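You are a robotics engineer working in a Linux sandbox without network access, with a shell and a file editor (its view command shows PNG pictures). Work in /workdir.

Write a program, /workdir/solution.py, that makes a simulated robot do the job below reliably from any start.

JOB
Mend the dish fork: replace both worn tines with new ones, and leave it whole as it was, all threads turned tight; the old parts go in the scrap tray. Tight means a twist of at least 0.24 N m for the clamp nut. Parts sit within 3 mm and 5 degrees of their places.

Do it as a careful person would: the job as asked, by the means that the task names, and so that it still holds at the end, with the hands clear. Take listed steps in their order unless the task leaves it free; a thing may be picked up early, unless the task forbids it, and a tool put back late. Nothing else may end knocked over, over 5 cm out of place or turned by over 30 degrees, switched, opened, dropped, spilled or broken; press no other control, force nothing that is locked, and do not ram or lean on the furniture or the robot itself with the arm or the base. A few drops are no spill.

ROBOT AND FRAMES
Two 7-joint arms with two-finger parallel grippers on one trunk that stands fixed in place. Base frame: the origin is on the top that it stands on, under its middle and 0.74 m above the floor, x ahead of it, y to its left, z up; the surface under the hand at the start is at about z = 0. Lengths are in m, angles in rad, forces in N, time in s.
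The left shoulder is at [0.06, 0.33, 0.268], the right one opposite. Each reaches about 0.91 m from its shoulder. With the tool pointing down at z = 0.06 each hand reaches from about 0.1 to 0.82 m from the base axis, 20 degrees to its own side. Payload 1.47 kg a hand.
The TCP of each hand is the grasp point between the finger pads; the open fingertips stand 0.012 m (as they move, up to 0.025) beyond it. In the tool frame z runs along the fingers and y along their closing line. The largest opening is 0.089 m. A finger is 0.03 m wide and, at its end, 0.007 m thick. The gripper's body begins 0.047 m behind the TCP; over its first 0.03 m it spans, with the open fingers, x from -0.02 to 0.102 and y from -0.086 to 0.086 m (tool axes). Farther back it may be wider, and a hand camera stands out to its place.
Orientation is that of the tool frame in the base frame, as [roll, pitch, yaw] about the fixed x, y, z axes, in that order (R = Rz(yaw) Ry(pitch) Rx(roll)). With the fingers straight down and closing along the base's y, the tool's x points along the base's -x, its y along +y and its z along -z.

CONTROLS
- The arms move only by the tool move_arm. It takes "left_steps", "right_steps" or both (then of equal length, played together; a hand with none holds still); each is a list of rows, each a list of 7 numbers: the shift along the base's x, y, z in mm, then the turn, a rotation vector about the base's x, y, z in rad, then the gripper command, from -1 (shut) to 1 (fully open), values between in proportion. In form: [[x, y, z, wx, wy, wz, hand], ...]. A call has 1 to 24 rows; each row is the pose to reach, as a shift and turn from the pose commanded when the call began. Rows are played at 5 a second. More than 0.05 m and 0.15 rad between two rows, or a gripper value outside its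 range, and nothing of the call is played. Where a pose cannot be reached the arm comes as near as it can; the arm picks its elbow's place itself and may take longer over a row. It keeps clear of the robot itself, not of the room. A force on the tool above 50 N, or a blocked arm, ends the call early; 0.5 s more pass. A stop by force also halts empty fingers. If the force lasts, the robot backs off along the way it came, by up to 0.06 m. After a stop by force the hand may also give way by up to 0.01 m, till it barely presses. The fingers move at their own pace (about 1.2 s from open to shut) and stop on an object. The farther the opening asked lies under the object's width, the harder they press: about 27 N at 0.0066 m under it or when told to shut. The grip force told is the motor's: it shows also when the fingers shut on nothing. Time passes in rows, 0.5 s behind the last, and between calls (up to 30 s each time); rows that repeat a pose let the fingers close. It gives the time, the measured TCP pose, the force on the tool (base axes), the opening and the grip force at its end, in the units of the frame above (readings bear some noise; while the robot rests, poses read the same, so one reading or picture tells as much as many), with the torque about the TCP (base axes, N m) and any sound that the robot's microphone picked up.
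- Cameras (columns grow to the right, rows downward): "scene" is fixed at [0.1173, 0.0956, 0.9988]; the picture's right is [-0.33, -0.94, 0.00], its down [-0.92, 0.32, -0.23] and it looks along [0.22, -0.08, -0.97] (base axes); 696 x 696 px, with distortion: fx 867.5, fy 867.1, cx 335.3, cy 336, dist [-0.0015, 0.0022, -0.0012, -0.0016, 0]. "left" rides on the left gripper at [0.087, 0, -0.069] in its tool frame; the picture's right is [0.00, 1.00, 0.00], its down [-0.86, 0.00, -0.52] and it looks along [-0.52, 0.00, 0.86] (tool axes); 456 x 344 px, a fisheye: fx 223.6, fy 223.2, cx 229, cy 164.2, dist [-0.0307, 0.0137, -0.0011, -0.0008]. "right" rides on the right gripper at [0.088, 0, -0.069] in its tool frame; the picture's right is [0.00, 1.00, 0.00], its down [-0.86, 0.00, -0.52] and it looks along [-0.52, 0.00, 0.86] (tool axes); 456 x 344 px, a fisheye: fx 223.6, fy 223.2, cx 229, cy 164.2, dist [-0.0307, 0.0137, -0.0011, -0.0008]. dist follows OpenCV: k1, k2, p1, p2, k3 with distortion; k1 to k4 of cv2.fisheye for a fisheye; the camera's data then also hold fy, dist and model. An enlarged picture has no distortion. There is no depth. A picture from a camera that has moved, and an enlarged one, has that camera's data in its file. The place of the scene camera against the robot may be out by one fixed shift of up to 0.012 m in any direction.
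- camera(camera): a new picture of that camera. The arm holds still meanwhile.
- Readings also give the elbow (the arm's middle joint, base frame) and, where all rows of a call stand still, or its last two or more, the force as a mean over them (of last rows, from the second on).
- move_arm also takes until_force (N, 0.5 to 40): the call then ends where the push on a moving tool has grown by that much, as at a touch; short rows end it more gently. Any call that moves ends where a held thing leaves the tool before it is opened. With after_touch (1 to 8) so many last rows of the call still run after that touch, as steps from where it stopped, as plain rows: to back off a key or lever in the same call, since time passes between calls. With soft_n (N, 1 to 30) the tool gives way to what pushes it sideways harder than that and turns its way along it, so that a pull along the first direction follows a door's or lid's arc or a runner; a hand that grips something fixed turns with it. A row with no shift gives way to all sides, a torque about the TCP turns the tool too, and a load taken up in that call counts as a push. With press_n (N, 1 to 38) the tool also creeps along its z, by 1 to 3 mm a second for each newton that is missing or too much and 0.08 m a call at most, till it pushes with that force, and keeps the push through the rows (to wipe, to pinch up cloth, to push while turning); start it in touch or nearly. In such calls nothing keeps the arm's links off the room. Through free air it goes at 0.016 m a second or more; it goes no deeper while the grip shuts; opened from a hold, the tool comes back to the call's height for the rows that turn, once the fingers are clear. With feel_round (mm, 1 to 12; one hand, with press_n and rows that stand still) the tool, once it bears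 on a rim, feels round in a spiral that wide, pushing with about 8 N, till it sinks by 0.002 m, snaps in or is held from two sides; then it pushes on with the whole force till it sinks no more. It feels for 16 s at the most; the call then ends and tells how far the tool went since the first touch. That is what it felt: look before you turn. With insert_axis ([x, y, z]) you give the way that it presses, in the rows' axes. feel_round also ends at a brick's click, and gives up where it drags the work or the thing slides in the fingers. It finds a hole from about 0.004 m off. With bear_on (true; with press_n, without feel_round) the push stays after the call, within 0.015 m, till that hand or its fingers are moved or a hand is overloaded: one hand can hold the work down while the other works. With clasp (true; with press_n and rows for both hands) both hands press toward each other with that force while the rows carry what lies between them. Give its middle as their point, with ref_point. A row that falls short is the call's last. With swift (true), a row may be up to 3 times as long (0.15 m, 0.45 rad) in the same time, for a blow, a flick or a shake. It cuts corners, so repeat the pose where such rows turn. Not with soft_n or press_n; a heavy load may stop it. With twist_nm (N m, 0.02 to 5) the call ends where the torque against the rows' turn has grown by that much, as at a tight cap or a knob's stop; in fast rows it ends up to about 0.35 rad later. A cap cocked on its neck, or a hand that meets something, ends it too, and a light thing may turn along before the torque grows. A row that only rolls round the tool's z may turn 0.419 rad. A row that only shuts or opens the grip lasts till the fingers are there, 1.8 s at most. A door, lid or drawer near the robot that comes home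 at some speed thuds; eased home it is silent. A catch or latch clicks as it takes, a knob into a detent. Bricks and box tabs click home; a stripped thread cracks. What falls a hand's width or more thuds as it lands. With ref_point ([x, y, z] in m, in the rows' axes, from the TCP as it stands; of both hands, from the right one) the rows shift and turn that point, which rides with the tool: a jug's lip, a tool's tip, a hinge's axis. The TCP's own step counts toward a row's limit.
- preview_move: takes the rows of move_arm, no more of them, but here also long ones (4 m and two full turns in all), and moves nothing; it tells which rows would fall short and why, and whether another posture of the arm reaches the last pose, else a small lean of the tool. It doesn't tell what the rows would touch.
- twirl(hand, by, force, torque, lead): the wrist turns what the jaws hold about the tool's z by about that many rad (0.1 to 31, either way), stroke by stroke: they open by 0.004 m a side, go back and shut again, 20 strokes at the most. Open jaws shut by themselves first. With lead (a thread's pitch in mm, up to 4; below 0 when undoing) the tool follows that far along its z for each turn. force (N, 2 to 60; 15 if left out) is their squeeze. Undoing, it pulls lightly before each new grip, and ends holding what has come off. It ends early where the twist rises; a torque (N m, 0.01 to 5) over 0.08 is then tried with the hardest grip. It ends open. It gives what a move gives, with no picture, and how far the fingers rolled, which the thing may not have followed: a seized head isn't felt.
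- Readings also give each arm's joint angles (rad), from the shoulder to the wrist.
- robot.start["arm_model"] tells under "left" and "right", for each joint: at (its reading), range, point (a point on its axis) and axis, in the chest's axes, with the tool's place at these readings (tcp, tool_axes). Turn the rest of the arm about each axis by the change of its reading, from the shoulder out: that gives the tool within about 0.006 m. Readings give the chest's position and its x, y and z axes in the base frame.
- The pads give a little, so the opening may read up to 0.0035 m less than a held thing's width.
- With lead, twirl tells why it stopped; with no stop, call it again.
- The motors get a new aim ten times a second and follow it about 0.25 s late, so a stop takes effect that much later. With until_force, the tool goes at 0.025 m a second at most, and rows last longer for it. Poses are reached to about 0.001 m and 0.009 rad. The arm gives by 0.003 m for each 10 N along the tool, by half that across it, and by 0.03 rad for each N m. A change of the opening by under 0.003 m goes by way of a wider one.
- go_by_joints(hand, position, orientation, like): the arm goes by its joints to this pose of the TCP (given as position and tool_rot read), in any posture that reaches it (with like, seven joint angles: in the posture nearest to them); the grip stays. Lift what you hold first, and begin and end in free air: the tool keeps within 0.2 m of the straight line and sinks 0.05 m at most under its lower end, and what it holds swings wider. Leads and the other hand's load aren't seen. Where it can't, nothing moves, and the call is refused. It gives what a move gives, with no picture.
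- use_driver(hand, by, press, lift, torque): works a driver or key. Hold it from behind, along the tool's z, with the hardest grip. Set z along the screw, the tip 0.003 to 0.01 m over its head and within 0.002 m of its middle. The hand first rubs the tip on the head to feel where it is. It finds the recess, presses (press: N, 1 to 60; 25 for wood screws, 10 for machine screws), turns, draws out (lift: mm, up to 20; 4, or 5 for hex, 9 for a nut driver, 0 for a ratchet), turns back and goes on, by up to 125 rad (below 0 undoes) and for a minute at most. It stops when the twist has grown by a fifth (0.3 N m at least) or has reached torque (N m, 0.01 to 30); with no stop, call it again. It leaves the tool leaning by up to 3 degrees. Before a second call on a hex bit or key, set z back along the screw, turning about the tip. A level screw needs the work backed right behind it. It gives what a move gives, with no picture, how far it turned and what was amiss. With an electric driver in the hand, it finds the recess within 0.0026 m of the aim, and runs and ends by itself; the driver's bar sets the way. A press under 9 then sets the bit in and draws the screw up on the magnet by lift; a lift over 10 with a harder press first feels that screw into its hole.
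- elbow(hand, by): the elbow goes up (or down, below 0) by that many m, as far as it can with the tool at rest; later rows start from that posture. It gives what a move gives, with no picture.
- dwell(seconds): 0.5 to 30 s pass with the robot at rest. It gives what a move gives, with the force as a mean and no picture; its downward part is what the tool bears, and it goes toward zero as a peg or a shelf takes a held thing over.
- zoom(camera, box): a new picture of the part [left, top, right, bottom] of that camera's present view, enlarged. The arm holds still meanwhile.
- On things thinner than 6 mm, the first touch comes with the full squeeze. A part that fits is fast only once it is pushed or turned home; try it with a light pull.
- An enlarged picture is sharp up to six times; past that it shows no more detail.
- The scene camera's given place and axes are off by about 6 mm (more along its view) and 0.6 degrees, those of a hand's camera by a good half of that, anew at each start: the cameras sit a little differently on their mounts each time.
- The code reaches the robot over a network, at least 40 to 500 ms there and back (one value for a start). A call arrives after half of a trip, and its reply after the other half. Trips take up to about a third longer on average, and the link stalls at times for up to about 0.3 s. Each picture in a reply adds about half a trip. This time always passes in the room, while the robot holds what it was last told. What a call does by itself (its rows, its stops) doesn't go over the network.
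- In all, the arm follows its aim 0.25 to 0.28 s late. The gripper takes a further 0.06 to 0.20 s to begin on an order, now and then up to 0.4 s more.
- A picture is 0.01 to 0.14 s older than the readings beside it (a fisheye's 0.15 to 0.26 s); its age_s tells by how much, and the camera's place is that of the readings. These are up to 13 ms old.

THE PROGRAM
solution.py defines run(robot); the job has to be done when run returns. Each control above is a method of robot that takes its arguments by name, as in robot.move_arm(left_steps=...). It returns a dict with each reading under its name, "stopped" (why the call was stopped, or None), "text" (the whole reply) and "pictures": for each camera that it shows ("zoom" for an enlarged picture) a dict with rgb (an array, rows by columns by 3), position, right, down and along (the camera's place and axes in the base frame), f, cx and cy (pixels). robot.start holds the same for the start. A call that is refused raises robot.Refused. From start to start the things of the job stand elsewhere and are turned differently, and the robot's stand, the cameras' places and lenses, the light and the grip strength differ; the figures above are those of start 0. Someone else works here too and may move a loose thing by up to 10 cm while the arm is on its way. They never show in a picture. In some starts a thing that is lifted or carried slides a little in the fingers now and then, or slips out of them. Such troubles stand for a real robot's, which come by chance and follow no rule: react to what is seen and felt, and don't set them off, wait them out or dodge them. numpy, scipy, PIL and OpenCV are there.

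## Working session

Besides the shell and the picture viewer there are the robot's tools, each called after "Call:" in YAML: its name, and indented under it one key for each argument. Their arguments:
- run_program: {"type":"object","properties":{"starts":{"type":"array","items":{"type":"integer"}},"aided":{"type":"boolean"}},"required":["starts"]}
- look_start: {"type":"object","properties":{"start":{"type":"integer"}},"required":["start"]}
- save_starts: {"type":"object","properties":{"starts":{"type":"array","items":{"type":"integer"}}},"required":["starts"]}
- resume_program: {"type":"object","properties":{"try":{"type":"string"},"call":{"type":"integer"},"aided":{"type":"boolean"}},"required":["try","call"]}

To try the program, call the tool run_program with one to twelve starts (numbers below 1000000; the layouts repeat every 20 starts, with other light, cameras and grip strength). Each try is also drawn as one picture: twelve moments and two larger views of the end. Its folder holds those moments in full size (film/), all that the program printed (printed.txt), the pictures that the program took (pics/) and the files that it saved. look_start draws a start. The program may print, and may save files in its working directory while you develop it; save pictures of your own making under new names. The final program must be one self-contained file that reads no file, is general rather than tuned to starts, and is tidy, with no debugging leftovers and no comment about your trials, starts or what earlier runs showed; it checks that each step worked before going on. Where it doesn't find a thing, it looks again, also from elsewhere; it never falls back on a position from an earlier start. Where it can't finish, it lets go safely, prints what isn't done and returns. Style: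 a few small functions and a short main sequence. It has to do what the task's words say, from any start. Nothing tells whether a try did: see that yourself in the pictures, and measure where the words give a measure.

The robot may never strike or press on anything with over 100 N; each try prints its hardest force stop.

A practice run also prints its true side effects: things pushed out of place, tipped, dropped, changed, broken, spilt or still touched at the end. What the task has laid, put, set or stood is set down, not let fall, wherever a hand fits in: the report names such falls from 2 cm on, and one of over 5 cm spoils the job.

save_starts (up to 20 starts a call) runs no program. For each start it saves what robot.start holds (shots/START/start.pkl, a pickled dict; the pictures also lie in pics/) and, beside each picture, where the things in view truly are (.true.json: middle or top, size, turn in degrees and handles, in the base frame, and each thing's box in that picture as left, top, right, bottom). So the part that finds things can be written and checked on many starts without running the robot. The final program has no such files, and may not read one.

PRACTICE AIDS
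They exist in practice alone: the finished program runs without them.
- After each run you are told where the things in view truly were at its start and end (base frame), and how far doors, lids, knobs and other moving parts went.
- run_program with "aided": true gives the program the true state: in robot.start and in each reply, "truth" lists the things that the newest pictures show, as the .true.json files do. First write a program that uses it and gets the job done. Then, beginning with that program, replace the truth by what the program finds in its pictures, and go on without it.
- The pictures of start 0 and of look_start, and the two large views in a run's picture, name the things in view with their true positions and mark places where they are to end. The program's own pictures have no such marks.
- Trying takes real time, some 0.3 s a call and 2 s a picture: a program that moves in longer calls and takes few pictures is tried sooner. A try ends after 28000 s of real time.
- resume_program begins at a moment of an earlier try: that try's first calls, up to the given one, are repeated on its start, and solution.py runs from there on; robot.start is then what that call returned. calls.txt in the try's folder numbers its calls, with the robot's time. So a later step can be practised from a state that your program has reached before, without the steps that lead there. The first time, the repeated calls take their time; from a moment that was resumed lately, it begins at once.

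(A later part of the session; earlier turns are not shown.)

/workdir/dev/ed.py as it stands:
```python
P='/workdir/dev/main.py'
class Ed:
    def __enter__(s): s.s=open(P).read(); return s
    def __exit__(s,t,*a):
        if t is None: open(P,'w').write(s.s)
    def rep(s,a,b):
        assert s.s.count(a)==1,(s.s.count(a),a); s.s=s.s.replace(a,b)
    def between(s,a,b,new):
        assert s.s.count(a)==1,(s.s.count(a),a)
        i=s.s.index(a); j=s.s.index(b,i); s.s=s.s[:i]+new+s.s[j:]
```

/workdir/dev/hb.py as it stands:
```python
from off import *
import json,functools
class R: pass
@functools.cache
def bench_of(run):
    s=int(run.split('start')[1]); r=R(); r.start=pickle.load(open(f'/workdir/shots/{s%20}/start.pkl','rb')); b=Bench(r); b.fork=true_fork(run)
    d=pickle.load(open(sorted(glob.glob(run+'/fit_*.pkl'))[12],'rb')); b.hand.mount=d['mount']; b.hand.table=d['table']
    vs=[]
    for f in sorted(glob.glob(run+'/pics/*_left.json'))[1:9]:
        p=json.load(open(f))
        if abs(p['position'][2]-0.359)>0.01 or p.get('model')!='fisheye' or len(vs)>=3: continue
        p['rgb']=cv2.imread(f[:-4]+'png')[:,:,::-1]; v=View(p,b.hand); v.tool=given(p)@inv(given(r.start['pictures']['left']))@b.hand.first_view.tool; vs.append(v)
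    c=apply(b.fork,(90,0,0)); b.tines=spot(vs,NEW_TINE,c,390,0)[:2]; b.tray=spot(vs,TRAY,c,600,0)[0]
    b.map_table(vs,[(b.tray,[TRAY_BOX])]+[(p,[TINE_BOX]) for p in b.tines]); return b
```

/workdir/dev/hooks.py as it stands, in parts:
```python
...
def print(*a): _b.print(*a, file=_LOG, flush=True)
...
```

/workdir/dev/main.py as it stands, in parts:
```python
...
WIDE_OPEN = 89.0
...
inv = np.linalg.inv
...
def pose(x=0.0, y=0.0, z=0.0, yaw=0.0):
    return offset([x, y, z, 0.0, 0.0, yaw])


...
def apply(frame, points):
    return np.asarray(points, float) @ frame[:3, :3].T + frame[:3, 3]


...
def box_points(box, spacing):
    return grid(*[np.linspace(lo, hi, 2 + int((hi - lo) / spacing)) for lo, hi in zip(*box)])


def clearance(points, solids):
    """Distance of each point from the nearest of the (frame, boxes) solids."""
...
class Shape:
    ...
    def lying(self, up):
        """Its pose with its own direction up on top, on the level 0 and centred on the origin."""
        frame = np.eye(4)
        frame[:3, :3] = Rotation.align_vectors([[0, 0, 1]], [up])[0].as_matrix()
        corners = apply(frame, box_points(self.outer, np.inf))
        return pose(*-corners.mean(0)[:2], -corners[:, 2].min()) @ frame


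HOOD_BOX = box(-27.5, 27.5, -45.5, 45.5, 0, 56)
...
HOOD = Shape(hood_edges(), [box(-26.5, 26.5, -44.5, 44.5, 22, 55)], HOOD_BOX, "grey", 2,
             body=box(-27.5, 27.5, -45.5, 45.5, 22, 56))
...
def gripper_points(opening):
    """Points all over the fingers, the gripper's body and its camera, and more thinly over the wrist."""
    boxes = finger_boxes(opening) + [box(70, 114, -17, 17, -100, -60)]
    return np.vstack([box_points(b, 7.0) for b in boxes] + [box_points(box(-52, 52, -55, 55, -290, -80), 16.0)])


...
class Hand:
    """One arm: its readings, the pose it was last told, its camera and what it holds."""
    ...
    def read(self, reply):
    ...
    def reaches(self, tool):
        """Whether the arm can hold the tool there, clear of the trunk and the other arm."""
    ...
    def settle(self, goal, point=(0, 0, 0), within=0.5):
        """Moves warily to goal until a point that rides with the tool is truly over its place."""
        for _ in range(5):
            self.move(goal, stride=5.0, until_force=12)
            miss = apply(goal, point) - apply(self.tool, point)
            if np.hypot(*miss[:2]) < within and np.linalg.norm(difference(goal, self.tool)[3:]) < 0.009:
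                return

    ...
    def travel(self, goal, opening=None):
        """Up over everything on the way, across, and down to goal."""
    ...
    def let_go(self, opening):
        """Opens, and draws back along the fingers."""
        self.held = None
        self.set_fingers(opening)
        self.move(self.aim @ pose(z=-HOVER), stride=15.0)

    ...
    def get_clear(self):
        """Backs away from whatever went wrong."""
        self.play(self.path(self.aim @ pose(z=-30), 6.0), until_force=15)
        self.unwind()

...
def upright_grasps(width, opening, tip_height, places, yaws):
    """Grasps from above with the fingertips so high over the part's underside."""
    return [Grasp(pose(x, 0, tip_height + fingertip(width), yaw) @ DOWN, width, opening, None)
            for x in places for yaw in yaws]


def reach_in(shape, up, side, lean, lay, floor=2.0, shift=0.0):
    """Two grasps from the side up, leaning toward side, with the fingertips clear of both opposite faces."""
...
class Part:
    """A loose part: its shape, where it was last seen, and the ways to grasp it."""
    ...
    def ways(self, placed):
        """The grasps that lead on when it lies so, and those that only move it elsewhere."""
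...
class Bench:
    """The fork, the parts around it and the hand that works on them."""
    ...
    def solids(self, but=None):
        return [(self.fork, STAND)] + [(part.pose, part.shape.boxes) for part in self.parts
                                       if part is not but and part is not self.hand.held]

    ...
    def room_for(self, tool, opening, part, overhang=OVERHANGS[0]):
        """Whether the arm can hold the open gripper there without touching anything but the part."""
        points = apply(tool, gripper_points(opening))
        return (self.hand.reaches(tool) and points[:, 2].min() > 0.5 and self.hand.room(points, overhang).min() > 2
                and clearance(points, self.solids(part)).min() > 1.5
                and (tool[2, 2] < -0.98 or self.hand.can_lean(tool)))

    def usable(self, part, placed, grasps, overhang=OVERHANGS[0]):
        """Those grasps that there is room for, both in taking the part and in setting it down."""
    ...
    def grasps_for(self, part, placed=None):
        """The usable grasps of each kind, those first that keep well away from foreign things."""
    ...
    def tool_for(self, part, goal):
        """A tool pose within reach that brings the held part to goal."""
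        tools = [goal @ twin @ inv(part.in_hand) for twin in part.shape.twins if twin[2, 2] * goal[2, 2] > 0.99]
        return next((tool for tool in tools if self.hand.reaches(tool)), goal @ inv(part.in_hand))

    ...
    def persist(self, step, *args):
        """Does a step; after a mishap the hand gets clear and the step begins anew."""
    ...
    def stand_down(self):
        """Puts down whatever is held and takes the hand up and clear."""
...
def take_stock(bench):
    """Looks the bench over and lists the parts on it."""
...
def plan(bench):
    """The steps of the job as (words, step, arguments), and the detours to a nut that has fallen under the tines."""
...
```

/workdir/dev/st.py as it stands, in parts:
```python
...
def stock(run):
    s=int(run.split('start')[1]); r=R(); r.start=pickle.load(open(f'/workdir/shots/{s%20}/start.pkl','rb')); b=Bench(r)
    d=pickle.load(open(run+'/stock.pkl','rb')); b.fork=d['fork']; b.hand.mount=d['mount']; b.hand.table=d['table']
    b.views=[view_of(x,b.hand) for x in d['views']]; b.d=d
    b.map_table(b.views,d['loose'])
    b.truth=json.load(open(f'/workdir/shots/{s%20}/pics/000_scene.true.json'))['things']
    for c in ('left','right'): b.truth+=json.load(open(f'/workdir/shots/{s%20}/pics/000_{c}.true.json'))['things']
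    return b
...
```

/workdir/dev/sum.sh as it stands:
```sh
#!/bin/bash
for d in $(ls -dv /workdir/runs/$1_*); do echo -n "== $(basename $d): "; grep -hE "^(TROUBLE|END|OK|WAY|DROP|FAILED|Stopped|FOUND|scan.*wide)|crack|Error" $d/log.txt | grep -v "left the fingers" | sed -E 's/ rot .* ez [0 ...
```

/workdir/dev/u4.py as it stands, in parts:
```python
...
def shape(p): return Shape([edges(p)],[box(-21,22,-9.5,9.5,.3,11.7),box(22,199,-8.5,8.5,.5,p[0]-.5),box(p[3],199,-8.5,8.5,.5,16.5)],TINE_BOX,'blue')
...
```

View /workdir/tmp/ends_039.png

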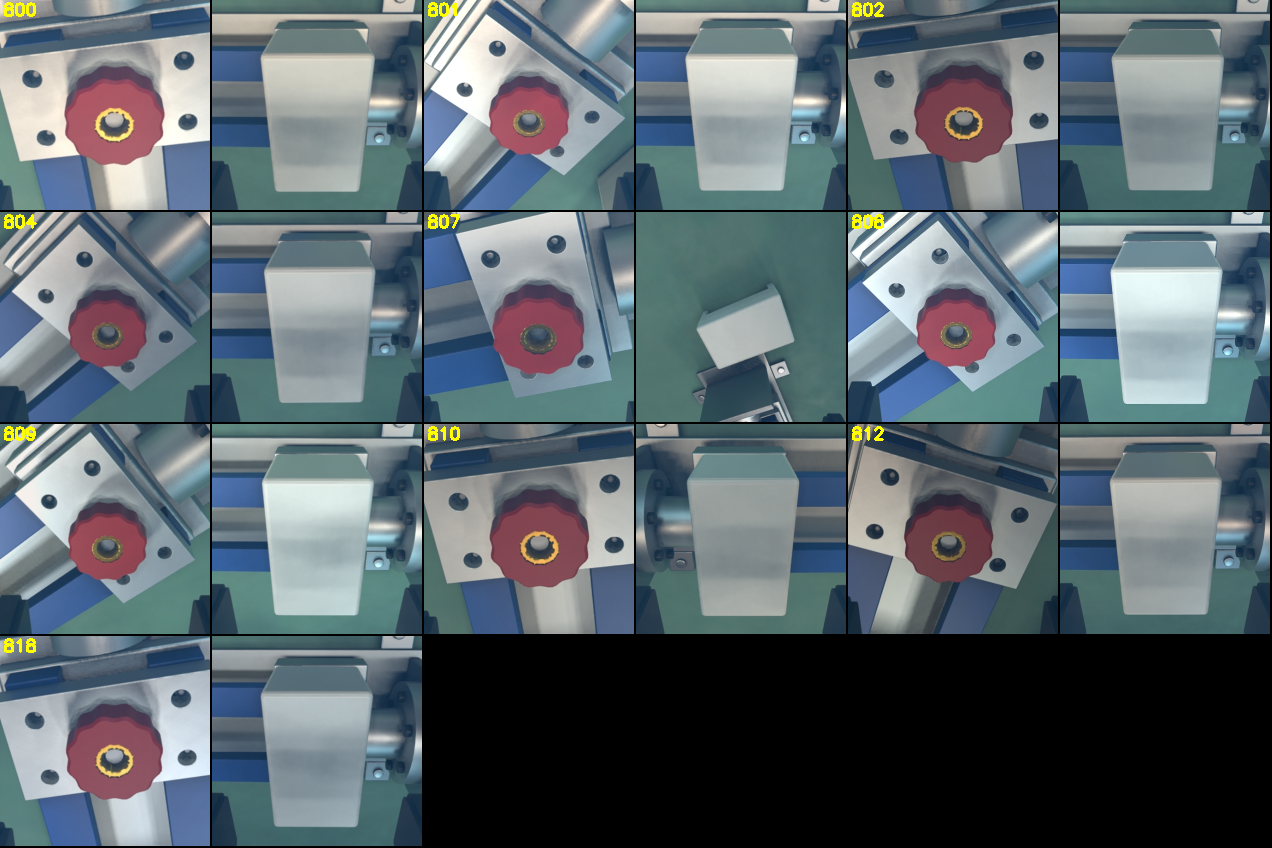

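```bash
cd /workdir/dev; cat mc.py; cat slipper.py; cat e11.py; cat > w6.py <<'E'
from st import *
b=stock('/workdir/runs/037_start713'); b.hand.can_lean=lambda t:True
hood=Part("hood", HOOD, pose(252,-148,0,np.pi/2), upright_grasps(55, 72, 31, [0], (np.pi / 2, -np.pi / 2))); b.parts=[hood]
for way in hood.ways(hood.pose):
    for g in way[::3]:
        T=hood.pose@g.tool; P=apply(T,gripper_points(g.opening))
        print(g.lay is None,g.opening,T[:3,3].round(),T[:3,2].round(1),'reach',b.hand.reaches(T),'room',b.hand.room(P).min().round(),'clear',clearance(P,b.solids(hood)).min().round(1))
E
python w6.py
```

```text
from hb import *
import time,collections
rng=np.random.default_rng(1); tot=collections.Counter()
def take(b,p):
    if p.shape is NUT and face_up(p.pose)[2]: p.pose=next((f for f in (p.pose@t for t in NUT.twins[:3]) if any(b.grasps_for(p,f))),p.pose)
    g=b.choose_grasp(p); p.grasp=g; p.in_hand=inv(g.tool); b.hand.held=p; b.hand.aim=pose(z=28)@p.pose@g.tool; b.hand.joints=[0]*6+[wrap(heading(b.hand.aim)-b.hand.bearing(b.hand.aim))]; return g
def put(b,p):
    if p.grasp.end_over: p.found_at(b.free_place(p,p.shape.lying(FACES[2]),lambda g:[])); b.hand.held=None; return
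    goal=b.free_place(p,p.shape.lying(FACES[2]) if p.grasp.lay is None else p.grasp.lay,lambda g:[b.tool_for(p,g)]); p.found_at(b.tool_for(p,goal)@p.in_hand); b.hand.held=None
    if p.grasp.lay is not None: p.found_at(goal@inv(p.grasp.lay)@p.shape.lying(face_up(p.grasp.lay)))
Hand.can_lean=lambda s,t:True
for run in sys.argv[2:]:
    b=bench_of('../runs/'+run); f=b.fork
    b.find_fork=b.measure_fork=b.spare.park=lambda:None; b.survey=lambda:(b.tines,b.tray)
    take_stock(b); hood,nut,plate,w1,w2,n1,n2,tray=b.parts; t0=time.time()
    for p in (hood,nut,plate): take(b,p); put(b,p)
    print(run,[(p.middle[:2].round().tolist(),round(b.hand.radius(p.pose))) for p in (hood,nut,plate)],'%.0fs'%(time.time()-t0),flush=True)
    for k in range(int(sys.argv[1])):
        p=[hood,nut,plate,n1][int(os.environ.get("ONLY",k%4))]; keep=p.pose
        ups={hood:[2,0,0,1,5],nut:[2,5,0],plate:[2],n1:[2,2,1,5]}[p]
        while True:
            up=FACES[rng.choice(ups)]; s=rng.random(); c=s*p.middle[:2]+(1-s)*(apply(f,(89,0,0))[:2] if p is n1 else f[:2,3])+rng.normal(size=2)*45
            T=pose(*c,0,rng.uniform(-np.pi,np.pi) if p is not n1 else heading(f)+rng.normal()*0.5)@p.shape.lying(up); pts=apply(T,box_points(p.shape.outer,8))
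            if clearance(pts,b.solids(p)+[(tray.pose,[TRAY_BOX])]+[(hood.pose,[HOOD_BOX])]*(p is not hood)).min()>1 and b.hand.room(pts*[1,1,0]).min()>0: break
        p.found_at(T); n=0
        try:
            while take(b,p).lay is not None and n<6: put(b,p); n+=1
            tot[p.name,'ok' if n<6 else 'loop']+=1
        except Trouble as e:
            tot[p.name,'fail']+=1; print('   ',e,'step',n,'up',face_up(p.pose),p.middle.round(),'rel',apply(inv(f),p.middle).round(),'yaw %.0f'%np.degrees(heading(T@inv(p.shape.lying(up)))),'gap %.0f'%clearance(pts,b.solids(p)).min(),flush=True)
        b.hand.held=None; p.pose=keep
print(sorted(tot.items()))


_rng = np.random.default_rng(); _SL = {'row': None, 'n': 0, 'held': None, 'troubles': 0}
_play = Hand.play
def _slip_play(self, frames, **options):
    if self.held is not _SL['held']:
        _SL['held'] = self.held
        _SL['row'] = int(_rng.integers(2, 30)) if self.held and _SL['n'] < 5 and _rng.random() < (0.38 if self.held.grasp.lay is None else 0.1) else None
    if self.held and _SL['row'] is not None and not options and self.asked < self.held.grasp.width:
        if _SL['row'] < min(len(frames), 22):
            k = _SL['row']; _SL['row'] = None; _SL['n'] += 1; part = self.held
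            rows = [[*difference(f, self.aim).tolist(), -1.0 if i < k else min(2 * (part.grasp.width + 7) / WIDE_OPEN - 1, 1)] for i, f in enumerate((frames + [frames[-1]])[:k + 2])]
            self.read(self.robot.move_arm(left_steps=rows)); self.aim = self.tool
            self.read(self.robot.move_arm(left_steps=[[0, 0, 0, 0, 0, 0, rows[-1][-1]]] * 3))
            print('DROP', part.name, (self.tool @ part.in_hand @ pose(*part.shape.middle))[:3, 3].round(0))
            self.check_load(); return None
        _SL['row'] = max(_SL['row'] - len(frames), 0)
    return _play(self, frames, **options)
Hand.play = _slip_play

_rng = np.random.default_rng(); _V = {'case': int(_rng.choice([1, 2, 2])), 'done': set()}
def _once(k):
    if k in _V['done']: return False
    _V['done'].add(k); return True
_fit0, _aside0, _screw0, _true0 = Bench.fit, Bench.set_aside, Bench.screw_on, Bench.true_up
def _fit1(self, part, goal, *a):
    nut, hand = self.parts[1], self.hand
    if part.shape is NEW_TINE and _V['case'] == 2 and _once('hide'):
        self.pick(nut); up = _rng.choice([0, 1]); place = self.fork @ pose(_rng.uniform(62, 110), _rng.choice([-28, -12, 0, 20, 28]), 5)
        self.set_down(nut, place, 6, 5); hand.let_go(48); print('DROP hidden nut', place[:3, 3].round())
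        nut.pose = self.fork @ pose(-130, 0, 300)
        _V['nut'] = pose(*_rng.normal(size=2) * 15, 115) @ place
    if part.shape is PLATE and _once('jog'):
        t = self.parts[5 + _rng.integers(2)]; g = self.choose_grasp(t); tool = t.pose @ pose(0, _rng.choice([-1, 1]) * 5.3) @ g.tool
        hand.travel(tool @ pose(z=-HOVER), 42); hand.settle(tool); hand.set_fingers(22); hand.let_go(42); print('DROP jogged', t.middle.round())
    return _fit0(self, part, goal, *a)
def _aside1(self, part):
    _aside0(self, part)
    if part.shape is NUT and _V['case'] == 1 and _once('lose'):
        part.lost = True; raise Lost('DROP pretend')
def _screw1(self, nut):
    if _V['case'] == 2 and _once('miss'): nut.pose, nut.lost = _V['nut'], True
    return _screw0(self, nut)
def _true1(self, part, seat):
    print('true_up'); _true0(self, part, seat); print('OK line', np.round(part.off_place(seat), 2))
Bench.fit, Bench.set_aside, Bench.screw_on, Bench.true_up = _fit1, _aside1, _screw1, _true1
True 72 [ 252. -148.   53.] [ 0.  0. -1.] reach True room 170.0 clear 0.0
False 66.0 [ 252. -148.   48.] [ 0.  0. -1.] reach True room 169.0 clear 0.0
False 66.0 [ 252. -148.   48.] [ 0.  0. -1.] reach True room 169.0 clear 0.0
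False 66.0 [ 252. -148.   48.] [ 0.  0. -1.] reach True room 158.0 clear 0.0
False 61.0 [ 252. -148.   48.] [ 0.  0. -1.] reach True room 158.0 clear 0.0
False 61.0 [ 252. -148.   48.] [ 0.  0. -1.] reach True room 169.0 clear 0.0
False 61.0 [ 252. -148.   48.] [ 0.  0. -1.] reach True room 169.0 clear 0.0
False 66.0 [ 249. -148.   48.] [-0.3  0.  -0.9] reach True room 164.0 clear 0.0
False 66.0 [ 255. -148.   48.] [ 0.3 -0.  -0.9] reach True room 140.0 clear 0.0
False 61.0 [ 255. -148.   48.] [ 0.3 -0.  -0.9] reach True room 146.0 clear 0.0
False 61.0 [ 249. -148.   48.] [-0.3  0.  -0.9] reach True room 167.0 clear 0.0
False 61.0 [ 249. -148.   48.] [-0.3  0.  -0.9] reach True room 167.0 clear 0.0
False 66.0 [ 257. -148.   50.] [ 0.6 -0.  -0.8] reach False room 115.0 clear 3.1
False 66.0 [ 257. -148.   50.] [ 0.6 -0.  -0.8] reach False room 115.0 clear 3.1
False 66.0 [ 247. -148.   50.] [-0.6  0.  -0.8] reach True room 127.0 clear 0.0
False 61.0 [ 247. -148.   50.] [-0.6  0.  -0.8] reach True room 127.0 clear 0.0
False 61.0 [ 257. -148.   50.] [ 0.6 -0.  -0.8] reach False room 115.0 clear 5.5
```

```bash
cd /workdir/dev; sed -e 's/^from hb import \*/from st import */; s/b=bench_of(.*run); f=b.fork/b=stock("\/workdir\/runs\/"+run); f=b.fork; b.tines=b.d["parts"][5:7]; b.tray=true_pose(b,"scrap tray")@pose(yaw=np.pi\/2)/' mc.py > mc2.py
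cp main.py ../tmp/m01.py
cat > w7.py <<'E'
from ed import Ed
with Ed() as e:
    e.rep("def reach_in(shape, up, side, lean, lay, floor=2.0, shift=0.0):","def reach_in(shape, up, side, lean, lay, floor=2.0, shift=0.0, depth=30.0):")
    e.rep("+ side * shift + 30 * along","+ side * shift + depth * along")
    e.between("        shifts = (0, 25, 50, 75, 100) if size[0] > 150 else (0,)","        if up[2] > 0:",'''\
        places = [(side, shift) for shift in (0, 16, 32, 50, 75, 100) for side in sides
                  if shift < abs(side @ size) / 2 - 5]
        moving = [grasp._replace(opening=min(grasp.width + gap, WIDE_OPEN)) for lean, gap, (floor, depth), (side, shift)
                  in itertools.product((0.0, 0.35, 0.7), (11, 6), ((2.0, 30.0), (7.0, 18.0)), places)
                  for grasp in reach_in(shape, up, side, lean, shape.lying(up), floor, shift, depth)]
''')
E
python w7.py; awk 'length>120' main.py
R="037_start713 037_start716 037_start719 037_start710 037_start714 037_start702"
(M01=1 timeout 550 python mc2.py 40 $R > ../tmp/mc_old.txt 2>&1 &) ; timeout 550 python mc2.py 40 $R > ../tmp/mc_new.txt 2>&1; sleep 5; tail -1 ../tmp/mc_old.txt; grep -c "no room" ../tmp/mc_old.txt; cat ../tmp/mc_new.txt
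```

```text
[(('clamp plate', 'fail'), 2), (('clamp plate', 'ok'), 58), (('hood', 'fail'), 5), (('hood', 'ok'), 55), (('new tine', 'fail'), 1), (('new tine', 'ok'), 59), (('nut', 'fail'), 7), (('nut', 'ok'), 53)]
15
037_start713 [([236.0, -180.0], 539), ([176.0, 0.0], 350), ([136.0, -80.0], 417)] 0s
037_start716 [([296.0, -80.0], 473), ([396.0, -40.0], 500), ([156.0, -100.0], 440)] 0s
    no room to grasp the nut step 0 up [1. 0. 0.] [297. -27.  16.] rel [-127.   -1.   16.] yaw 53 gap 10
037_start719 [([156.0, -80.0], 421), ([176.0, 20.0], 331), ([436.0, 200.0], 398)] 1s
    no room to grasp the nut step 0 up [-0. -1. -0.] [ 231. -130.   16.] rel [-30.  65.  16.] yaw 9 gap 2
037_start710 [([156.0, -120.0], 460), ([196.0, -20.0], 375), ([236.0, -260.0], 616)] 5s
    no room to grasp the clamp plate step 0 up [0. 0. 1.] [ 164. -244.    5.] rel [-143.  132.    5.] yaw -139 gap 35
    no room to set down the nut step 1 up [-0. -0. -1.] [396. -80.   9.] rel [  20. -100.    9.] yaw -41 gap 18
    no room to set down the nut step 1 up [-0. -0. -1.] [396. -80.   9.] rel [  20. -100.    9.] yaw 144 gap 9
    no room to set down the nut step 0 up [-0. -0. -1.] [209.  30.   9.] rel [130.  86.   9.] yaw 130 gap 15
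    no room to set down the nut step 0 up [-0. -0. -1.] [184. -43.   9.] rel [ 57. 112.   9.] yaw -93 gap 13
    no room to set down the nut step 0 up [-0. -0. -1.] [393. -61.   9.] rel [ 39. -97.   9.] yaw 79 gap 22
037_start714 [([296.0, -80.0], 473), ([416.0, -20.0], 499), ([336.0, 360.0], 278)] 0s
037_start702 [([156.0, -80.0], 421), ([416.0, -40.0], 513), ([156.0, 20.0], 325)] 0s
    no room to grasp the new tine step 0 up [0. 0. 1.] [227.   2.   8.] rel [103.  69.   8.] yaw 88 gap 7
[(('clamp plate', 'fail'), 1), (('clamp plate', 'ok'), 59), (('hood', 'ok'), 60), (('new tine', 'fail'), 1), (('new tine', 'ok'), 59), (('nut', 'fail'), 7), (('nut', 'ok'), 53)]
```

```bash
cd /workdir; cat > dev/e13.py <<'E'


_rng = np.random.default_rng()
def _cramp(bench, part, first=None):
    hand = bench.hand
    bench.persist(bench.pick, part)
    lean, Hand.can_lean = Hand.can_lean, lambda s, t: True
    for k in range(3000):
        T = bench.fork @ (first if first is not None and k == 0 else pose(_rng.uniform(-160, 200), _rng.uniform(-130, 130), 0, _rng.uniform(-np.pi, np.pi)))
        pts = apply(T, box_points(part.shape.outer, 8))
        if not (4 < clearance(pts, bench.solids(part) + [(bench.parts[0].pose, [HOOD_BOX])] * (part is not bench.parts[0])).min() < 30 and hand.room(pts * [1, 1, 0]).min() > 25): continue
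        if any(bench.usable(part, T, part.grasps, 0.6)) or not any(bench.grasps_for(part, T)): continue
        tool = next((t for t in (pose(z=z) @ bench.tool_for(part, T) for z in range(2, 30, 2)) if bench.room_for(t, part.grasp.opening, part)), None)
        if tool is not None: break
    else:
        Hand.can_lean = lean; print('DROP none'); return
    Hand.can_lean = lean
    try:
        hand.travel(pose(z=40) @ tool); hand.settle(tool); hand.let_go(part.grasp.opening); part.pose, part.lost = T, True
        print('DROP', part.name, apply(inv(bench.fork), part.middle)[:2].round())
    except Trouble: hand.get_clear()
    bench.persist(bench.pick, part); print('OK')
def _scenario(robot):
    bench = Bench(robot); take_stock(bench); hood, nut, plate = bench.parts[:3]; steps, _ = plan(bench)
    try:
        _cramp(bench, hood, pose(-148, 44)); _cramp(bench, hood); _cramp(bench, hood); _cramp(bench, hood)
        bench.persist(*steps[-1][1:])
        for s in steps[:3]: bench.persist(*s[1:])
        for _ in range(3): _cramp(bench, plate)
        bench.persist(bench.set_aside, plate)
        for _ in range(2): _cramp(bench, bench.parts[3])
    except Trouble as t: print('FAILED', t)
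    bench.stand_down()
E
cat dev/main.py dev/hooks.py dev/e13.py > solution.py; python -c "import ast;ast.parse(open('solution.py').read())"
```

```text
(no output)
```

Call:
run_program:
  starts: [807,809,804,808,813,800]
  aided: true

```text
start 807: the program ran to its end; ended at 1032 s after 495 calls; force stops 0; side effects: none; picture: runs/040_start807/film.png
truly, at the start (base frame, m): new tine middle [0.446, 0.153, 0.009], turned -96.0 degrees; new tine middle [0.161, 0.037, 0.009], turned -75.0 degrees; fork hood middle [0.296, 0.0, 0.065], turned -90.0 degrees; worn tine middle [0.27, 0.089, 0.053], turned -90.0 degrees; worn tine middle [0.322, 0.089, 0.053], turned -90.0 degrees; scrap tray top [0.268, 0.397, 0.004], turned -103.0 degrees; stop pin middle [0.416, -0.35, 0.011], turned 90.0 degrees; stop pin middle [0.361, -0.35, 0.011], turned 90.0 degrees; thumb nut middle [0.416, -0.41, 0.009], turned 90.0 degrees; thumb nut middle [0.356, -0.41, 0.009], turned 90.0 degrees; tag reader middle [0.356, -0.475, 0.008], turned -86.0 degrees; stop bar middle [0.441, -0.5, 0.006], turned -2.0 degrees; scrap tray middle [0.268, 0.397, 0.015], turned -103.0 degrees; number tag middle [0.271, -0.46, 0.024], turned 0.0 degrees; tag holder middle [0.271, -0.46, 0.01], turned -90.0 degrees; yellow lane button middle [0.271, 0.654, 0.024], turned -90.0 degrees
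truly, at the end (base frame, m): new tine middle [0.446, 0.153, 0.009], turned -96.0 degrees; new tine middle [0.161, 0.037, 0.009], turned -75.0 degrees; clamp plate middle [0.337, 0.259, 0.005], turned -90.0 degrees; clamp nut middle [0.437, -0.021, 0.009], turned -105.0 degrees; fork hood middle [0.237, -0.18, 0.028], turned -90.0 degrees; worn tine middle [0.27, 0.089, 0.053], turned -90.0 degrees; worn tine middle [0.117, -0.121, 0.009], turned -90.0 degrees; scrap tray top [0.268, 0.397, 0.004], turned -103.0 degrees; stop pin middle [0.361, -0.35, 0.011], turned 90.0 degrees; number tag middle [0.271, -0.46, 0.024], turned 0.0 degrees; tag holder middle [0.271, -0.46, 0.01], turned -90.0 degrees; thumb nut middle [0.356, -0.41, 0.009], turned 90.0 degrees

start 809: the program ran to its end; ended at 1138 s after 509 calls; force stops 0; side effects: none; picture: runs/040_start809/film.png
truly, at the start (base frame, m): new tine middle [0.159, 0.061, 0.009], turned -125.0 degrees; new tine middle [0.29, 0.201, 0.009], turned 0.0 degrees; fork hood middle [0.296, -0.05, 0.065], turned -90.0 degrees; worn tine middle [0.27, 0.039, 0.053], turned -90.0 degrees; worn tine middle [0.322, 0.039, 0.053], turned -90.0 degrees; scrap tray top [0.28, 0.351, 0.004], turned -112.0 degrees; scrap tray middle [0.28, 0.351, 0.015], turned -112.0 degrees; stop pin middle [0.416, -0.4, 0.011], turned 90.0 degrees; thumb nut middle [0.416, -0.46, 0.009], turned 90.0 degrees; stop pin middle [0.361, -0.4, 0.011], turned 90.0 degrees; thumb nut middle [0.356, -0.46, 0.009], turned 90.0 degrees; stop bar middle [0.441, -0.55, 0.006], turned -2.0 degrees; tag reader middle [0.356, -0.525, 0.008], turned -86.0 degrees; leaflet middle [0.625, 0.02, 0.133], turned -90.0 degrees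; number tag middle [0.271, -0.51, 0.024], turned 0.0 degrees; yellow lane button middle [0.271, 0.604, 0.024], turned -90.0 degrees
truly, at the end (base frame, m): new tine middle [0.159, 0.061, 0.009], turned -125.0 degrees; new tine middle [0.29, 0.201, 0.009], turned 0.0 degrees; clamp plate middle [0.207, -0.199, 0.005], turned 150.0 degrees; clamp nut middle [0.158, -0.111, 0.008], turned -75.0 degrees; fork hood middle [0.437, -0.03, 0.028], turned -90.0 degrees; worn tine middle [0.27, 0.039, 0.053], turned -90.0 degrees; worn tine middle [0.322, 0.039, 0.053], turned -90.0 degrees; scrap tray top [0.28, 0.351, 0.004], turned -112.0 degrees; stop pin middle [0.361, -0.4, 0.011], turned 90.0 degrees; stop pin middle [0.416, -0.4, 0.011], turned 90.0 degrees; thumb nut middle [0.356, -0.46, 0.009], turned 90.0 degrees; thumb nut middle [0.416, -0.46, 0.009], turned 90.0 degrees; stop bar middle [0.441, -0.55, 0.006], turned -2.0 degrees

start 804: the program ran to its end; ended at 1449 s after 692 calls; force stops 1, the hardest at 54 N; side effects: none; picture: runs/040_start804/film.png
truly, at the start (base frame, m): new tine middle [0.376, 0.225, 0.009], turned -97.0 degrees; new tine middle [0.449, 0.039, 0.009], turned -86.0 degrees; fork hood middle [0.296, 0.1, 0.065], turned -90.0 degrees; worn tine middle [0.27, 0.189, 0.053], turned -90.0 degrees; worn tine middle [0.322, 0.189, 0.053], turned -90.0 degrees; scrap tray top [0.253, 0.506, 0.004], turned -71.0 degrees; scrap tray middle [0.253, 0.506, 0.015], turned -71.0 degrees; leaflet middle [0.616, 0.184, 0.133], turned -89.0 degrees
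truly, at the end (base frame, m): new tine middle [0.377, 0.226, 0.009], turned -96.0 degrees; new tine middle [0.448, 0.039, 0.009], turned -84.0 degrees; clamp plate middle [0.355, 0.4, 0.005], turned -90.0 degrees; clamp nut middle [0.157, 0.059, 0.009], turned 76.0 degrees; fork hood middle [0.157, -0.041, 0.028], turned -90.0 degrees; worn tine middle [0.27, 0.189, 0.053], turned -90.0 degrees; worn tine middle [0.457, 0.319, 0.009], turned -90.0 degrees; scrap tray top [0.253, 0.506, 0.004], turned -71.0 degrees; leaflet middle [0.616, 0.184, 0.133], turned -89.0 degrees; scrap tray middle [0.253, 0.506, 0.015], turned -71.0 degrees

start 808: the program ran to its end; ended at 1187 s after 548 calls; force stops 0; side effects: none; picture: runs/040_start808/film.png
truly, at the start (base frame, m): new tine middle [0.375, 0.275, 0.009], turned -91.0 degrees; new tine middle [0.429, 0.317, 0.009], turned -93.0 degrees; fork hood middle [0.296, 0.2, 0.065], turned -90.0 degrees; worn tine middle [0.27, 0.289, 0.053], turned -90.0 degrees; worn tine middle [0.322, 0.289, 0.053], turned -90.0 degrees; scrap tray top [0.246, 0.57, 0.004], turned -58.0 degrees; scrap tray middle [0.246, 0.57, 0.015], turned -58.0 degrees; stop pin middle [0.416, -0.15, 0.011], turned 90.0 degrees; stop pin middle [0.361, -0.15, 0.011], turned 90.0 degrees; leaflet middle [0.603, 0.249, 0.133], turned -94.0 degrees; thumb nut middle [0.416, -0.21, 0.009], turned 90.0 degrees; thumb nut middle [0.356, -0.21, 0.009], turned 90.0 degrees; number tag middle [0.271, -0.26, 0.024], turned 0.0 degrees
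truly, at the end (base frame, m): new tine middle [0.375, 0.275, 0.009], turned -91.0 degrees; new tine middle [0.429, 0.317, 0.009], turned -93.0 degrees; clamp plate middle [0.237, -0.08, 0.005], turned -90.0 degrees; fork hood middle [0.296, 0.019, 0.028], turned -90.0 degrees; worn tine middle [0.27, 0.289, 0.053], turned -90.0 degrees; worn tine middle [0.416, 0.02, 0.009], turned -90.0 degrees; scrap tray top [0.246, 0.57, 0.004], turned -58.0 degrees; stop pin middle [0.416, -0.15, 0.011], turned 90.0 degrees; stop pin middle [0.361, -0.15, 0.011], turned 90.0 degrees; thumb nut middle [0.416, -0.21, 0.009], turned 90.0 degrees; thumb nut middle [0.356, -0.21, 0.009], turned 90.0 degrees; leaflet middle [0.603, 0.249, 0.133], turned -94.0 degrees; tag reader middle [0.356, -0.275, 0.008], turned -86.0 degrees; number tag middle [0.271, -0.26, 0.024], turned 0.0 degrees; tag holder middle [0.271, -0.26, 0.01], turned -90.0 degrees; stop bar middle [0.441, -0.3, 0.006], turned -2.0 degrees

start 813: the program ran to its end; ended at 1359 s after 627 calls; force stops 0; side effects: none; picture: runs/040_start813/film.png
truly, at the start (base frame, m): new tine middle [0.382, 0.179, 0.009], turned 104.0 degrees; new tine middle [0.463, 0.115, 0.009], turned -85.0 degrees; fork hood middle [0.296, 0.0, 0.065], turned -90.0 degrees; worn tine middle [0.27, 0.089, 0.053], turned -90.0 degrees; worn tine middle [0.322, 0.089, 0.053], turned -90.0 degrees; scrap tray top [0.367, 0.411, 0.004], turned -74.0 degrees; leaflet middle [0.615, 0.077, 0.133], turned -90.0 degrees; scrap tray middle [0.367, 0.411, 0.015], turned -74.0 degrees; yellow lane button middle [0.271, 0.654, 0.024], turned -90.0 degrees; blue lane button middle [0.321, 0.706, 0.024], turned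 -90.0 degrees; white lane button middle [0.271, 0.706, 0.024], turned -90.0 degrees; red lane button middle [0.221, 0.654, 0.024], turned -90.0 degrees; button holder middle [0.246, 0.68, 0.012], turned -90.0 degrees; orange lane button middle [0.221, 0.706, 0.024], turned -90.0 degrees
truly, at the end (base frame, m): new tine middle [0.382, 0.179, 0.009], turned 104.0 degrees; new tine middle [0.462, 0.115, 0.009], turned -84.0 degrees; clamp plate middle [0.436, -0.061, 0.005], turned -90.0 degrees; clamp nut middle [0.158, -0.081, 0.009], turned -75.0 degrees; fork hood middle [0.157, 0.02, 0.028], turned -90.0 degrees; worn tine middle [0.27, 0.089, 0.053], turned -90.0 degrees; worn tine middle [0.236, -0.26, 0.009], turned 0.0 degrees; scrap tray top [0.367, 0.411, 0.004], turned -74.0 degrees; stop pin middle [0.361, -0.35, 0.011], turned 90.0 degrees; thumb nut middle [0.356, -0.41, 0.009], turned 90.0 degrees; number tag middle [0.271, -0.46, 0.024], turned 0.0 degrees; stop pin middle [0.416, -0.35, 0.011], turned 90.0 degrees; tag holder middle [0.271, -0.46, 0.01], turned -90.0 degrees; thumb nut middle [0.416, -0.41, 0.009], turned 90.0 degrees; tag reader middle [0.356, -0.475, 0.008], turned -86.0 degrees; stop bar middle [0.441, -0.5, 0.006], turned -2.0 degrees

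start 800: the program ran to its end; ended at 1037 s after 522 calls; force stops 0; side effects: none; picture: runs/040_start800/film.png
truly, at the start (base frame, m): new tine middle [0.381, 0.048, 0.009], turned -82.0 degrees; new tine middle [0.437, 0.018, 0.009], turned 87.0 degrees; fork hood middle [0.296, -0.1, 0.065], turned -90.0 degrees; worn tine middle [0.27, -0.011, 0.053], turned -90.0 degrees; worn tine middle [0.322, -0.011, 0.053], turned -90.0 degrees; scrap tray top [0.356, 0.259, 0.004], turned -86.0 degrees; scrap tray middle [0.356, 0.259, 0.015], turned -86.0 degrees; leaflet middle [0.625, -0.03, 0.133], turned -90.0 degrees; stop pin middle [0.416, -0.45, 0.011], turned 90.0 degrees; stop pin middle [0.361, -0.45, 0.011], turned 90.0 degrees; thumb nut middle [0.416, -0.51, 0.009], turned 90.0 degrees
truly, at the end (base frame, m): new tine middle [0.381, 0.048, 0.009], turned -82.0 degrees; new tine middle [0.437, 0.018, 0.009], turned 87.0 degrees; clamp plate middle [0.176, 0.081, 0.005], turned -90.0 degrees; clamp nut middle [0.177, 0.018, 0.009], turned -75.0 degrees; fork hood middle [0.156, -0.08, 0.028], turned -90.0 degrees; worn tine middle [0.27, -0.011, 0.053], turned -90.0 degrees; worn tine middle [0.236, -0.26, 0.009], turned 0.0 degrees; scrap tray top [0.356, 0.259, 0.004], turned -86.0 degrees; stop pin middle [0.361, -0.45, 0.011], turned 90.0 degrees; stop pin middle [0.416, -0.45, 0.011], turned 90.0 degrees; thumb nut middle [0.356, -0.51, 0.009], turned 90.0 degrees; number tag middle [0.271, -0.56, 0.024], turned 0.0 degrees; thumb nut middle [0.416, -0.51, 0.009], turned 90.0 degrees; tag holder middle [0.271, -0.56, 0.01], turned -90.0 degrees; tag reader middle [0.356, -0.575, 0.008], turned -86.0 degrees
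```

```bash
cd /workdir; cp dev/final_v10.py solution.py; dev/sum.sh 040 52 | sed -E 's/F [0-9]+ \[[^|]*\|//g'
```

```text
== 040_start800: DROP hood [-148 44]|WAY|ok|DROP hood [-131 -81]|WAY|ok|DROP hood [-118 84]|WAY|ok|DROP hood [-134 45]|WAY|ok|ok|DROP clamp plate [193 99]|WAY|ok|DROP clamp plate [-125 90]|T 60 left hand did not arrive (out of reach)|WAY|ok|DROP clamp plate [-122 -101]|WAY|ok|DROP none|T 78 left hand did not arrive (out of reach)|ok|END 1037 real 1965|
== 040_start804: DROP hood [-148 44]|WAY|ok|WAY|T 25 left hand did not arrive (stopped in row 6 (lef|WAY|ok|DROP hood [-78 105]|WAY|WAY|WAY|ok|WAY|ok|ok|DROP clamp plate [41 109]|WAY|ok|DROP clamp plate [-149 -75]|WAY|ok|DROP clamp plate [19 113]|WAY|ok|DROP worn tine [-50 -122]|ok|DROP worn tine [13 -119]|WAY|ok|END 1449 real 2607|
== 040_start807: DROP hood [-148 44]|WAY|ok|DROP hood [173 -86]|WAY|ok|T 26 left hand did not arrive (None)|ok|T 27 left hand did not arrive (None)|ok|ok|DROP clamp plate [-145 -54]|WAY|ok|DROP clamp plate [-148 -43]|WAY|ok|DROP clamp plate [-143 -45]|WAY|ok|DROP worn tine [195 72]|ok|DROP worn tine [169 67]|WAY|ok|END 1032 real 1977|
== 040_start808: DROP hood [-148 44]|WAY|ok|DROP hood [-40 118]|WAY|ok|DROP hood [-118 86]|WAY|ok|DROP hood [-128 66]|WAY|ok|ok|DROP clamp plate [-155 82]|WAY|ok|DROP clamp plate [-107 -96]|WAY|ok|DROP clamp plate [-73 126]|WAY|ok|DROP worn tine [-48 89]|WAY|ok|DROP worn tine [-73 100]|ok|END 1187 real 2189|
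== 040_start809: DROP hood [-148 44]|WAY|ok|DROP hood [-140 -65]|WAY|ok|DROP hood [-146 31]|WAY|ok|DROP hood [-144 46]|WAY|ok|ok|DROP clamp plate [-110 95]|WAY|ok|DROP clamp plate [-150 89]|T 57 left hand did not arrive (out of reach)|T 59 left hand did not arrive (out of reach)|T 61 left hand did not arrive (out of reach)|T 63 left hand did not arrive (out of reach)|T 65 left hand did not arrive (out of reach)|T 67 left hand did not arrive (out of reach)|T 69 left hand did not arrive (out of reach)|T 71 left hand did not arrive (out of reach)|T 74 left hand did not arrive (out of reach)|T 77 left hand did not arrive (out of reach)|FAILED left hand did not arrive (out of reach)|T 78 left hand did not arrive (out of reach)|END 1137 real 1961|
== 040_start813: WAY|ok|DROP hood [-66 -110]|WAY|WAY|ok|DROP hood [-135 -84]|WAY|ok|DROP hood [-139 -46]|WAY|ok|ok|DROP clamp plate [109 100]|WAY|ok|DROP clamp plate [37 -102]|WAY|ok|DROP clamp plate [-152 -57]|WAY|ok|DROP worn tine [176 78]|WAY|ok|DROP worn tine [106 -137]|WAY|ok|END 1359 real 2463|
```

```bash
cd /workdir; cat dev/show.sh; grep -vE "refine|^  fit|prev" runs/040_start809/log.txt | grep -B9 -A3 -E "^TROUBLE (57|59|78) " | cut -c1-330 | sed -E 's/ F \[[^]]*\] Tz [-0-9.]+//'; echo ======; grep -vE "refine" runs/040_start804/log.txt | grep -B12 -A2 -E "^TROUBLE 25 " | cut -c1-330
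```

```text
#!/bin/bash
# show.sh run pattern before after
grep -B$3 -A$4 -m${5:-1} -E "$2" /workdir/runs/$1/log.txt | grep -v "^  refine" | sed -E "s/ q \[.*ez [0-9.]+//; s/ Tz [-0-9.]+//; s/ cpu [0-9.]+//; s/ +/ /g; s/stopped in row/row/; s/\(left hand\): the force on the tool changed/touch/; s/'stops so far[^']*'//; s/move l //; s/-0\.000/0/g; s/0\.000/0/g" | cut -c1-${6:-170}
    #331 825s move l [ 205.7 -200.2  138.9] rot -0.004 0.005 2.663 o 88.9 g 0 q [0.9, 0.4, 0.4, 1.8, -0.2, 1.0, -2.2] ez 0.52  
    #332 827s move l [ 220.8 -119.6  209.5] rot 0.007 -0.005 -2.873 o 88.9 g 0 q [0.8, 0.0, 0.4, 2.1, -0.0, 1.0, -1.6] ez 0.56  
    #334 831s move l [ 300.  -199.9  210.1] rot -0.002 -0.002 -1.299 o 88.9 g 0 q [1.0, 0.4, 0.2, 1.6, -0.1, 1.2, -0.1] ez 0.52  
    #336 835s move l [ 280.3 -180.2  209.8] rot -0.004 -0.002 0.269 o 88.9 g 0 q [1.2, 0.3, 0.0, 1.7, -0.0, 1.1, 1.4] ez 0.53  
    #338 841s move l [ 259.6 -159.7  210.1] rot 0.004 0.002 -2.089 o 88.9 g 0 q [0.9, 0.2, 0.3, 1.8, -0.1, 1.1, -0.9] ez 0.54  
scan 56 close PLATE [ 207. -200.    6.]
FOUND 56 [ 206. -199.    5.] tilt 0 s0.77 true 0 e1
    #340 846s move l [ 219.2 -202.2  165.4] rot 0.002 0.003 -2.087 o 52.7 g 0 q [1.1, 0.4, 0.3, 1.8, -0.1, 1.0, -0.7] ez 0.53  ['left hand out of reach, approached as far as the arm can: row 3 (row 3: the arm would meet the other arm; short by 0.016 m and 0.0 rad)']
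    #341 848s move l [ 219.3 -202.   165.7] rot 0.002 0.001 -2.087 o 52.7 g 0 q [1.0, 0.4, 0.3, 1.8, -0.1, 1.0, -0.7] ez 0.53 {'until_force': 15} 
TROUBLE 57 the left hand did not arrive (out of reach)
Trying again, as the left hand did not arrive (out of reach).
    #344 849s move l [ 219.3 -202.   165.7] rot 0.002 0.001 -2.087 o 52.7 g 0 q [1.0, 0.4, 0.3, 1.8, -0.1, 1.0, -0.7] ez 0.53 {'until_force': 15} ['left hand out of reach, approached as far as the arm can: row 1 (row 1: the arm would meet the other arm; short by 0.005 m and 0.0 rad)']
    #345 850s move l [ 219.3 -202.   165.6] rot 0.002 0.001 -2.087 o 52.7 g 0 q [1.0, 0.4, 0.3, 1.8, -0.1, 1.0, -0.7] ez 0.53  ['left hand out of reach, approached as far as the arm can: row 1 (row 1: the arm would meet the other arm; short by 0.02 m and 0.0 rad)']
--
search clamp plate [sim 852 real 1487]
    #347 856s move l [ 219.2 -120.4  209.8] rot -0.000 0.000 -2.873 o 88.8 g 0 q [1.1, 0.0, 0.1, 2.0, -0.0, 1.1, -1.6] ez 0.56  
    #349 860s move l [ 300.4 -200.6  209.6] rot 0.004 0.003 -1.304 o 88.8 g 0 q [1.2, 0.4, -0.1, 1.6, 0.0, 1.2, -0.2] ez 0.52  
    #351 864s move l [ 279.8 -179.8  210. ] rot 0.001 0.004 0.272 o 88.8 g 0 q [1.4, 0.3, -0.3, 1.7, 0.1, 1.1, 1.4] ez 0.53  
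    #353 870s move l [ 260.1 -159.4  210.4] rot 0.004 -0.004 -2.087 o 88.8 g 0 q [1.2, 0.2, 0.0, 1.8, -0.0, 1.1, -0.9] ez 0.54  
scan 58 close PLATE [ 207. -200.    6.]
FOUND 58 [ 206. -199.    5.] tilt 0 s0.83 true 0 e1
    #355 875s move l [ 220.2 -202.5  164.9] rot -0.001 -0.002 -2.093 o 52.8 g 0 q [1.3, 0.3, -0.0, 1.8, 0.0, 1.0, -0.8] ez 0.53  ['left hand out of reach, approached as far as the arm can: row 3 (row 3: the arm would meet the other arm; short by 0.016 m and 0.0 rad)']
    #356 876s move l [ 219.6 -202.6  165.2] rot -0.001 -0.002 -2.093 o 52.8 g 0 q [1.3, 0.3, -0.0, 1.8, 0.0, 1.0, -0.8] ez 0.53 {'until_force': 15} 
TROUBLE 59 the left hand did not arrive (out of reach)
Trying again, as the left hand did not arrive (out of reach).
    #359 878s move l [ 219.6 -202.6  165.2] rot -0.001 -0.002 -2.093 o 52.8 g 0 q [1.3, 0.3, -0.0, 1.8, 0.0, 1.0, -0.8] ez 0.53 {'until_force': 15} ['left hand out of reach, approached as far as the arm can: row 1 (row 1: the arm would meet the other arm; short by 0.005 m and 0.0 rad)']
    #360 879s move l [ 219.6 -202.6  165.2] rot -0.001 -0.002 -2.093 o 52.8 g 0 q [1.3, 0.3, -0.0, 1.8, 0.0, 1.0, -0.8] ez 0.53  ['left hand out of reach, approached as far as the arm can: row 1 (row 1: the arm would meet the other arm; short by 0.021 m and 0.0 rad)']
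--
    #497 1128s move l [ 187.  -186.8   78.2] rot 0.001 -0.351 -0.527 o 81.9 g 0 q [1.6, 0.3, -0.2, 2.2, -0.5, 0.5, 1.3] ez 0.53  
close_on clamp plate [sim 1128 real 1941]
    #501 1130s move l [ 186.6 -188.5  141.6] rot -0.002 -0.352 -0.526 o 81.9 g 0 q [1.5, 0.2, -0.2, 2.1, -0.4, 0.6, 1.2] ez 0.55  
    #502 1133s move l [ 196.2 -207.3  141.6] rot -0.001 -0.087 -1.712 o 47.6 g 0 q [1.3, 0.3, 0.1, 1.9, 0.0, 0.8, -0.4] ez 0.53  ['left hand out of reach, approached as far as the arm can: row 12 (row 12: the arm would meet the other arm; short by 0.001 m and 0.07 rad)']
    #503 1134s move l [ 195.9 -207.4  141.9] rot 0.002 -0.087 -1.712 o 47.6 g 0 q [1.3, 0.3, 0.1, 1.9, 0.0, 0.8, -0.4] ez 0.53 {'until_force': 15} 
TROUBLE 77 the left hand did not arrive (out of reach)
FAILED the left hand did not arrive (out of reach)
    #506 1136s move l [ 195.9 -207.4  141.8] rot 0.002 -0.087 -1.712 o 47.6 g 0 q [1.3, 0.3, 0.1, 1.9, 0.0, 0.8, -0.4] ez 0.53  ['left hand out of reach, approached as far as the arm can: row 1 (row 1: the arm would meet the other arm; short by 0.03 m and 0.0 rad)']
    #507 1137s move l [ 195.9 -207.4  141.8] rot 0.002 -0.087 -1.712 o 47.6 g 0 q [1.3, 0.3, 0.1, 1.9, 0.0, 0.8, -0.4] ez 0.53 {'until_force': 15} 
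TROUBLE 78 the left hand did not arrive (out of reach)
END sim 1137 real 1961
======
  fit 23 HOOD (229.1,-160.2,73.0 yaw 90.2 up [-0.  1.  0.]) share 0.93 d [ 0.13 -0.79  0.06 -0.    0.1   0.1 ] cpu 0.1
  fit 24 HOOD (228.9,-158.8,73.8 yaw 90.1 up [-0.04  1.    0.01]) share 0.93 d [-0.09  0.56  0.81 -2.23 -0.09 -0.05] cpu 0.1
    #110 230s move l [ 265.9 -135.2   49.5] rot -0.004 0.782 1.569 o 33.6 g 28 F [-0.1, -0.1, -1.0] Tz 0.03 q [0.7, 0.5, 0.2, 2.5, -0.8, -0.6, -3.1] ez 0.50 {'until_force': 12} 
    #111 232s move l [ 266.5 -136.2   50.6] rot -0.004 0.782 1.569 o 33.6 g 28 F [0.7, 0.2, -1.3] Tz -0.01 q [0.7, 0.5, 0.1, 2.5, -0.8, -0.6, -3.1] ez 0.50 {'until_force': 12} 
    #112 233s move l [ 266.3 -135.7   50.2] rot -0.004 0.782 1.569 o 33.6 g 28 F [0.8, 0.1, -0.7] Tz 0.02 q [0.7, 0.5, 0.1, 2.5, -0.8, -0.6, -3.0] ez 0.50 {'until_force': 12} 
    #113 234s move l [ 267.3 -134.9   49.8] rot -0.004 0.782 1.569 o 33.6 g 28 F [0.0, -0.5, -0.8] Tz -0.03 q [0.8, 0.5, 0.1, 2.5, -0.9, -0.6, -3.0] ez 0.50 {'until_force': 12} 
    #114 235s move l [ 266.3 -135.6   49.6] rot -0.004 0.782 1.569 o 33.6 g 28 F [0.2, 0.3, -0.3] Tz 0.0 q [0.8, 0.5, 0.0, 2.5, -0.9, -0.7, -3.0] ez 0.50 {'until_force': 12} 
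    #115 237s move l [ 266.8 -135.5   41.5] rot -0.004 0.782 1.569 o 33.6 g 28 F [0.0, -0.4, 1.1] Tz -0.02 q [0.9, 0.6, -0.1, 2.4, -0.9, -0.7, -2.9] ez 0.49 {'until_force': 4.0} ['stopped in row 6 (left hand): the force on the tool changed ']
  down hood short 0.5
    #116 239s move l [ 266.8 -135.5   41.4] rot -0.004 0.782 1.569 o 44.5 g 0 F [0.2, 0.2, -0.1] Tz 0.0 q [0.9, 0.6, -0.1, 2.4, -0.9, -0.7, -2.9] ez 0.49  
    #117 241s move l [ 265.4 -113.9   82.1] rot -0.051 0.896 1.524 o 44.5 g 0 F [-0.6, 1.0, -0.7] Tz 0.0 q [0.9, 0.5, -0.1, 2.6, -0.9, -0.9, -3.0] ez 0.51  ['stopped in row 6 (left hand): the force on the tool passed its limit at 54 N (the readings are from after the stop); the commanded pose is now the measured one']
    #118 242s move l [ 264.6 -113.2   80.8] rot -0.044 0.875 1.525 o 44.5 g 0 F [-0.7, -0.1, -0.4] Tz 0.03 q [0.9, 0.4, -0.1, 2.6, -0.9, -0.8, -3.0] ez 0.51 {'until_force': 15} 
TROUBLE 25 the left hand did not arrive (stopped in row 6 (left hand): the force on the tool passed its limit at 54 N (the readings are from after the stop); the commanded pose is now the measured one)
Trying again, as the left hand did not arrive (stopped in row 6 (left hand): the force on the tool passed its limit at 54 N (the readings are from after the stop); the commanded pose is now the measured one).
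    #121 244s move l [ 264.4 -113.    82.3] rot -0.046 0.882 1.520 o 44.5 g 0 F [-1.9, -2.3, -1.6] Tz 0.11 q [0.9, 0.4, -0.1, 2.6, -0.9, -0.8, -3.0] ez 0.51 {'until_force': 15} ['stopped in row 3 (left hand): the force on the tool changed ']
```

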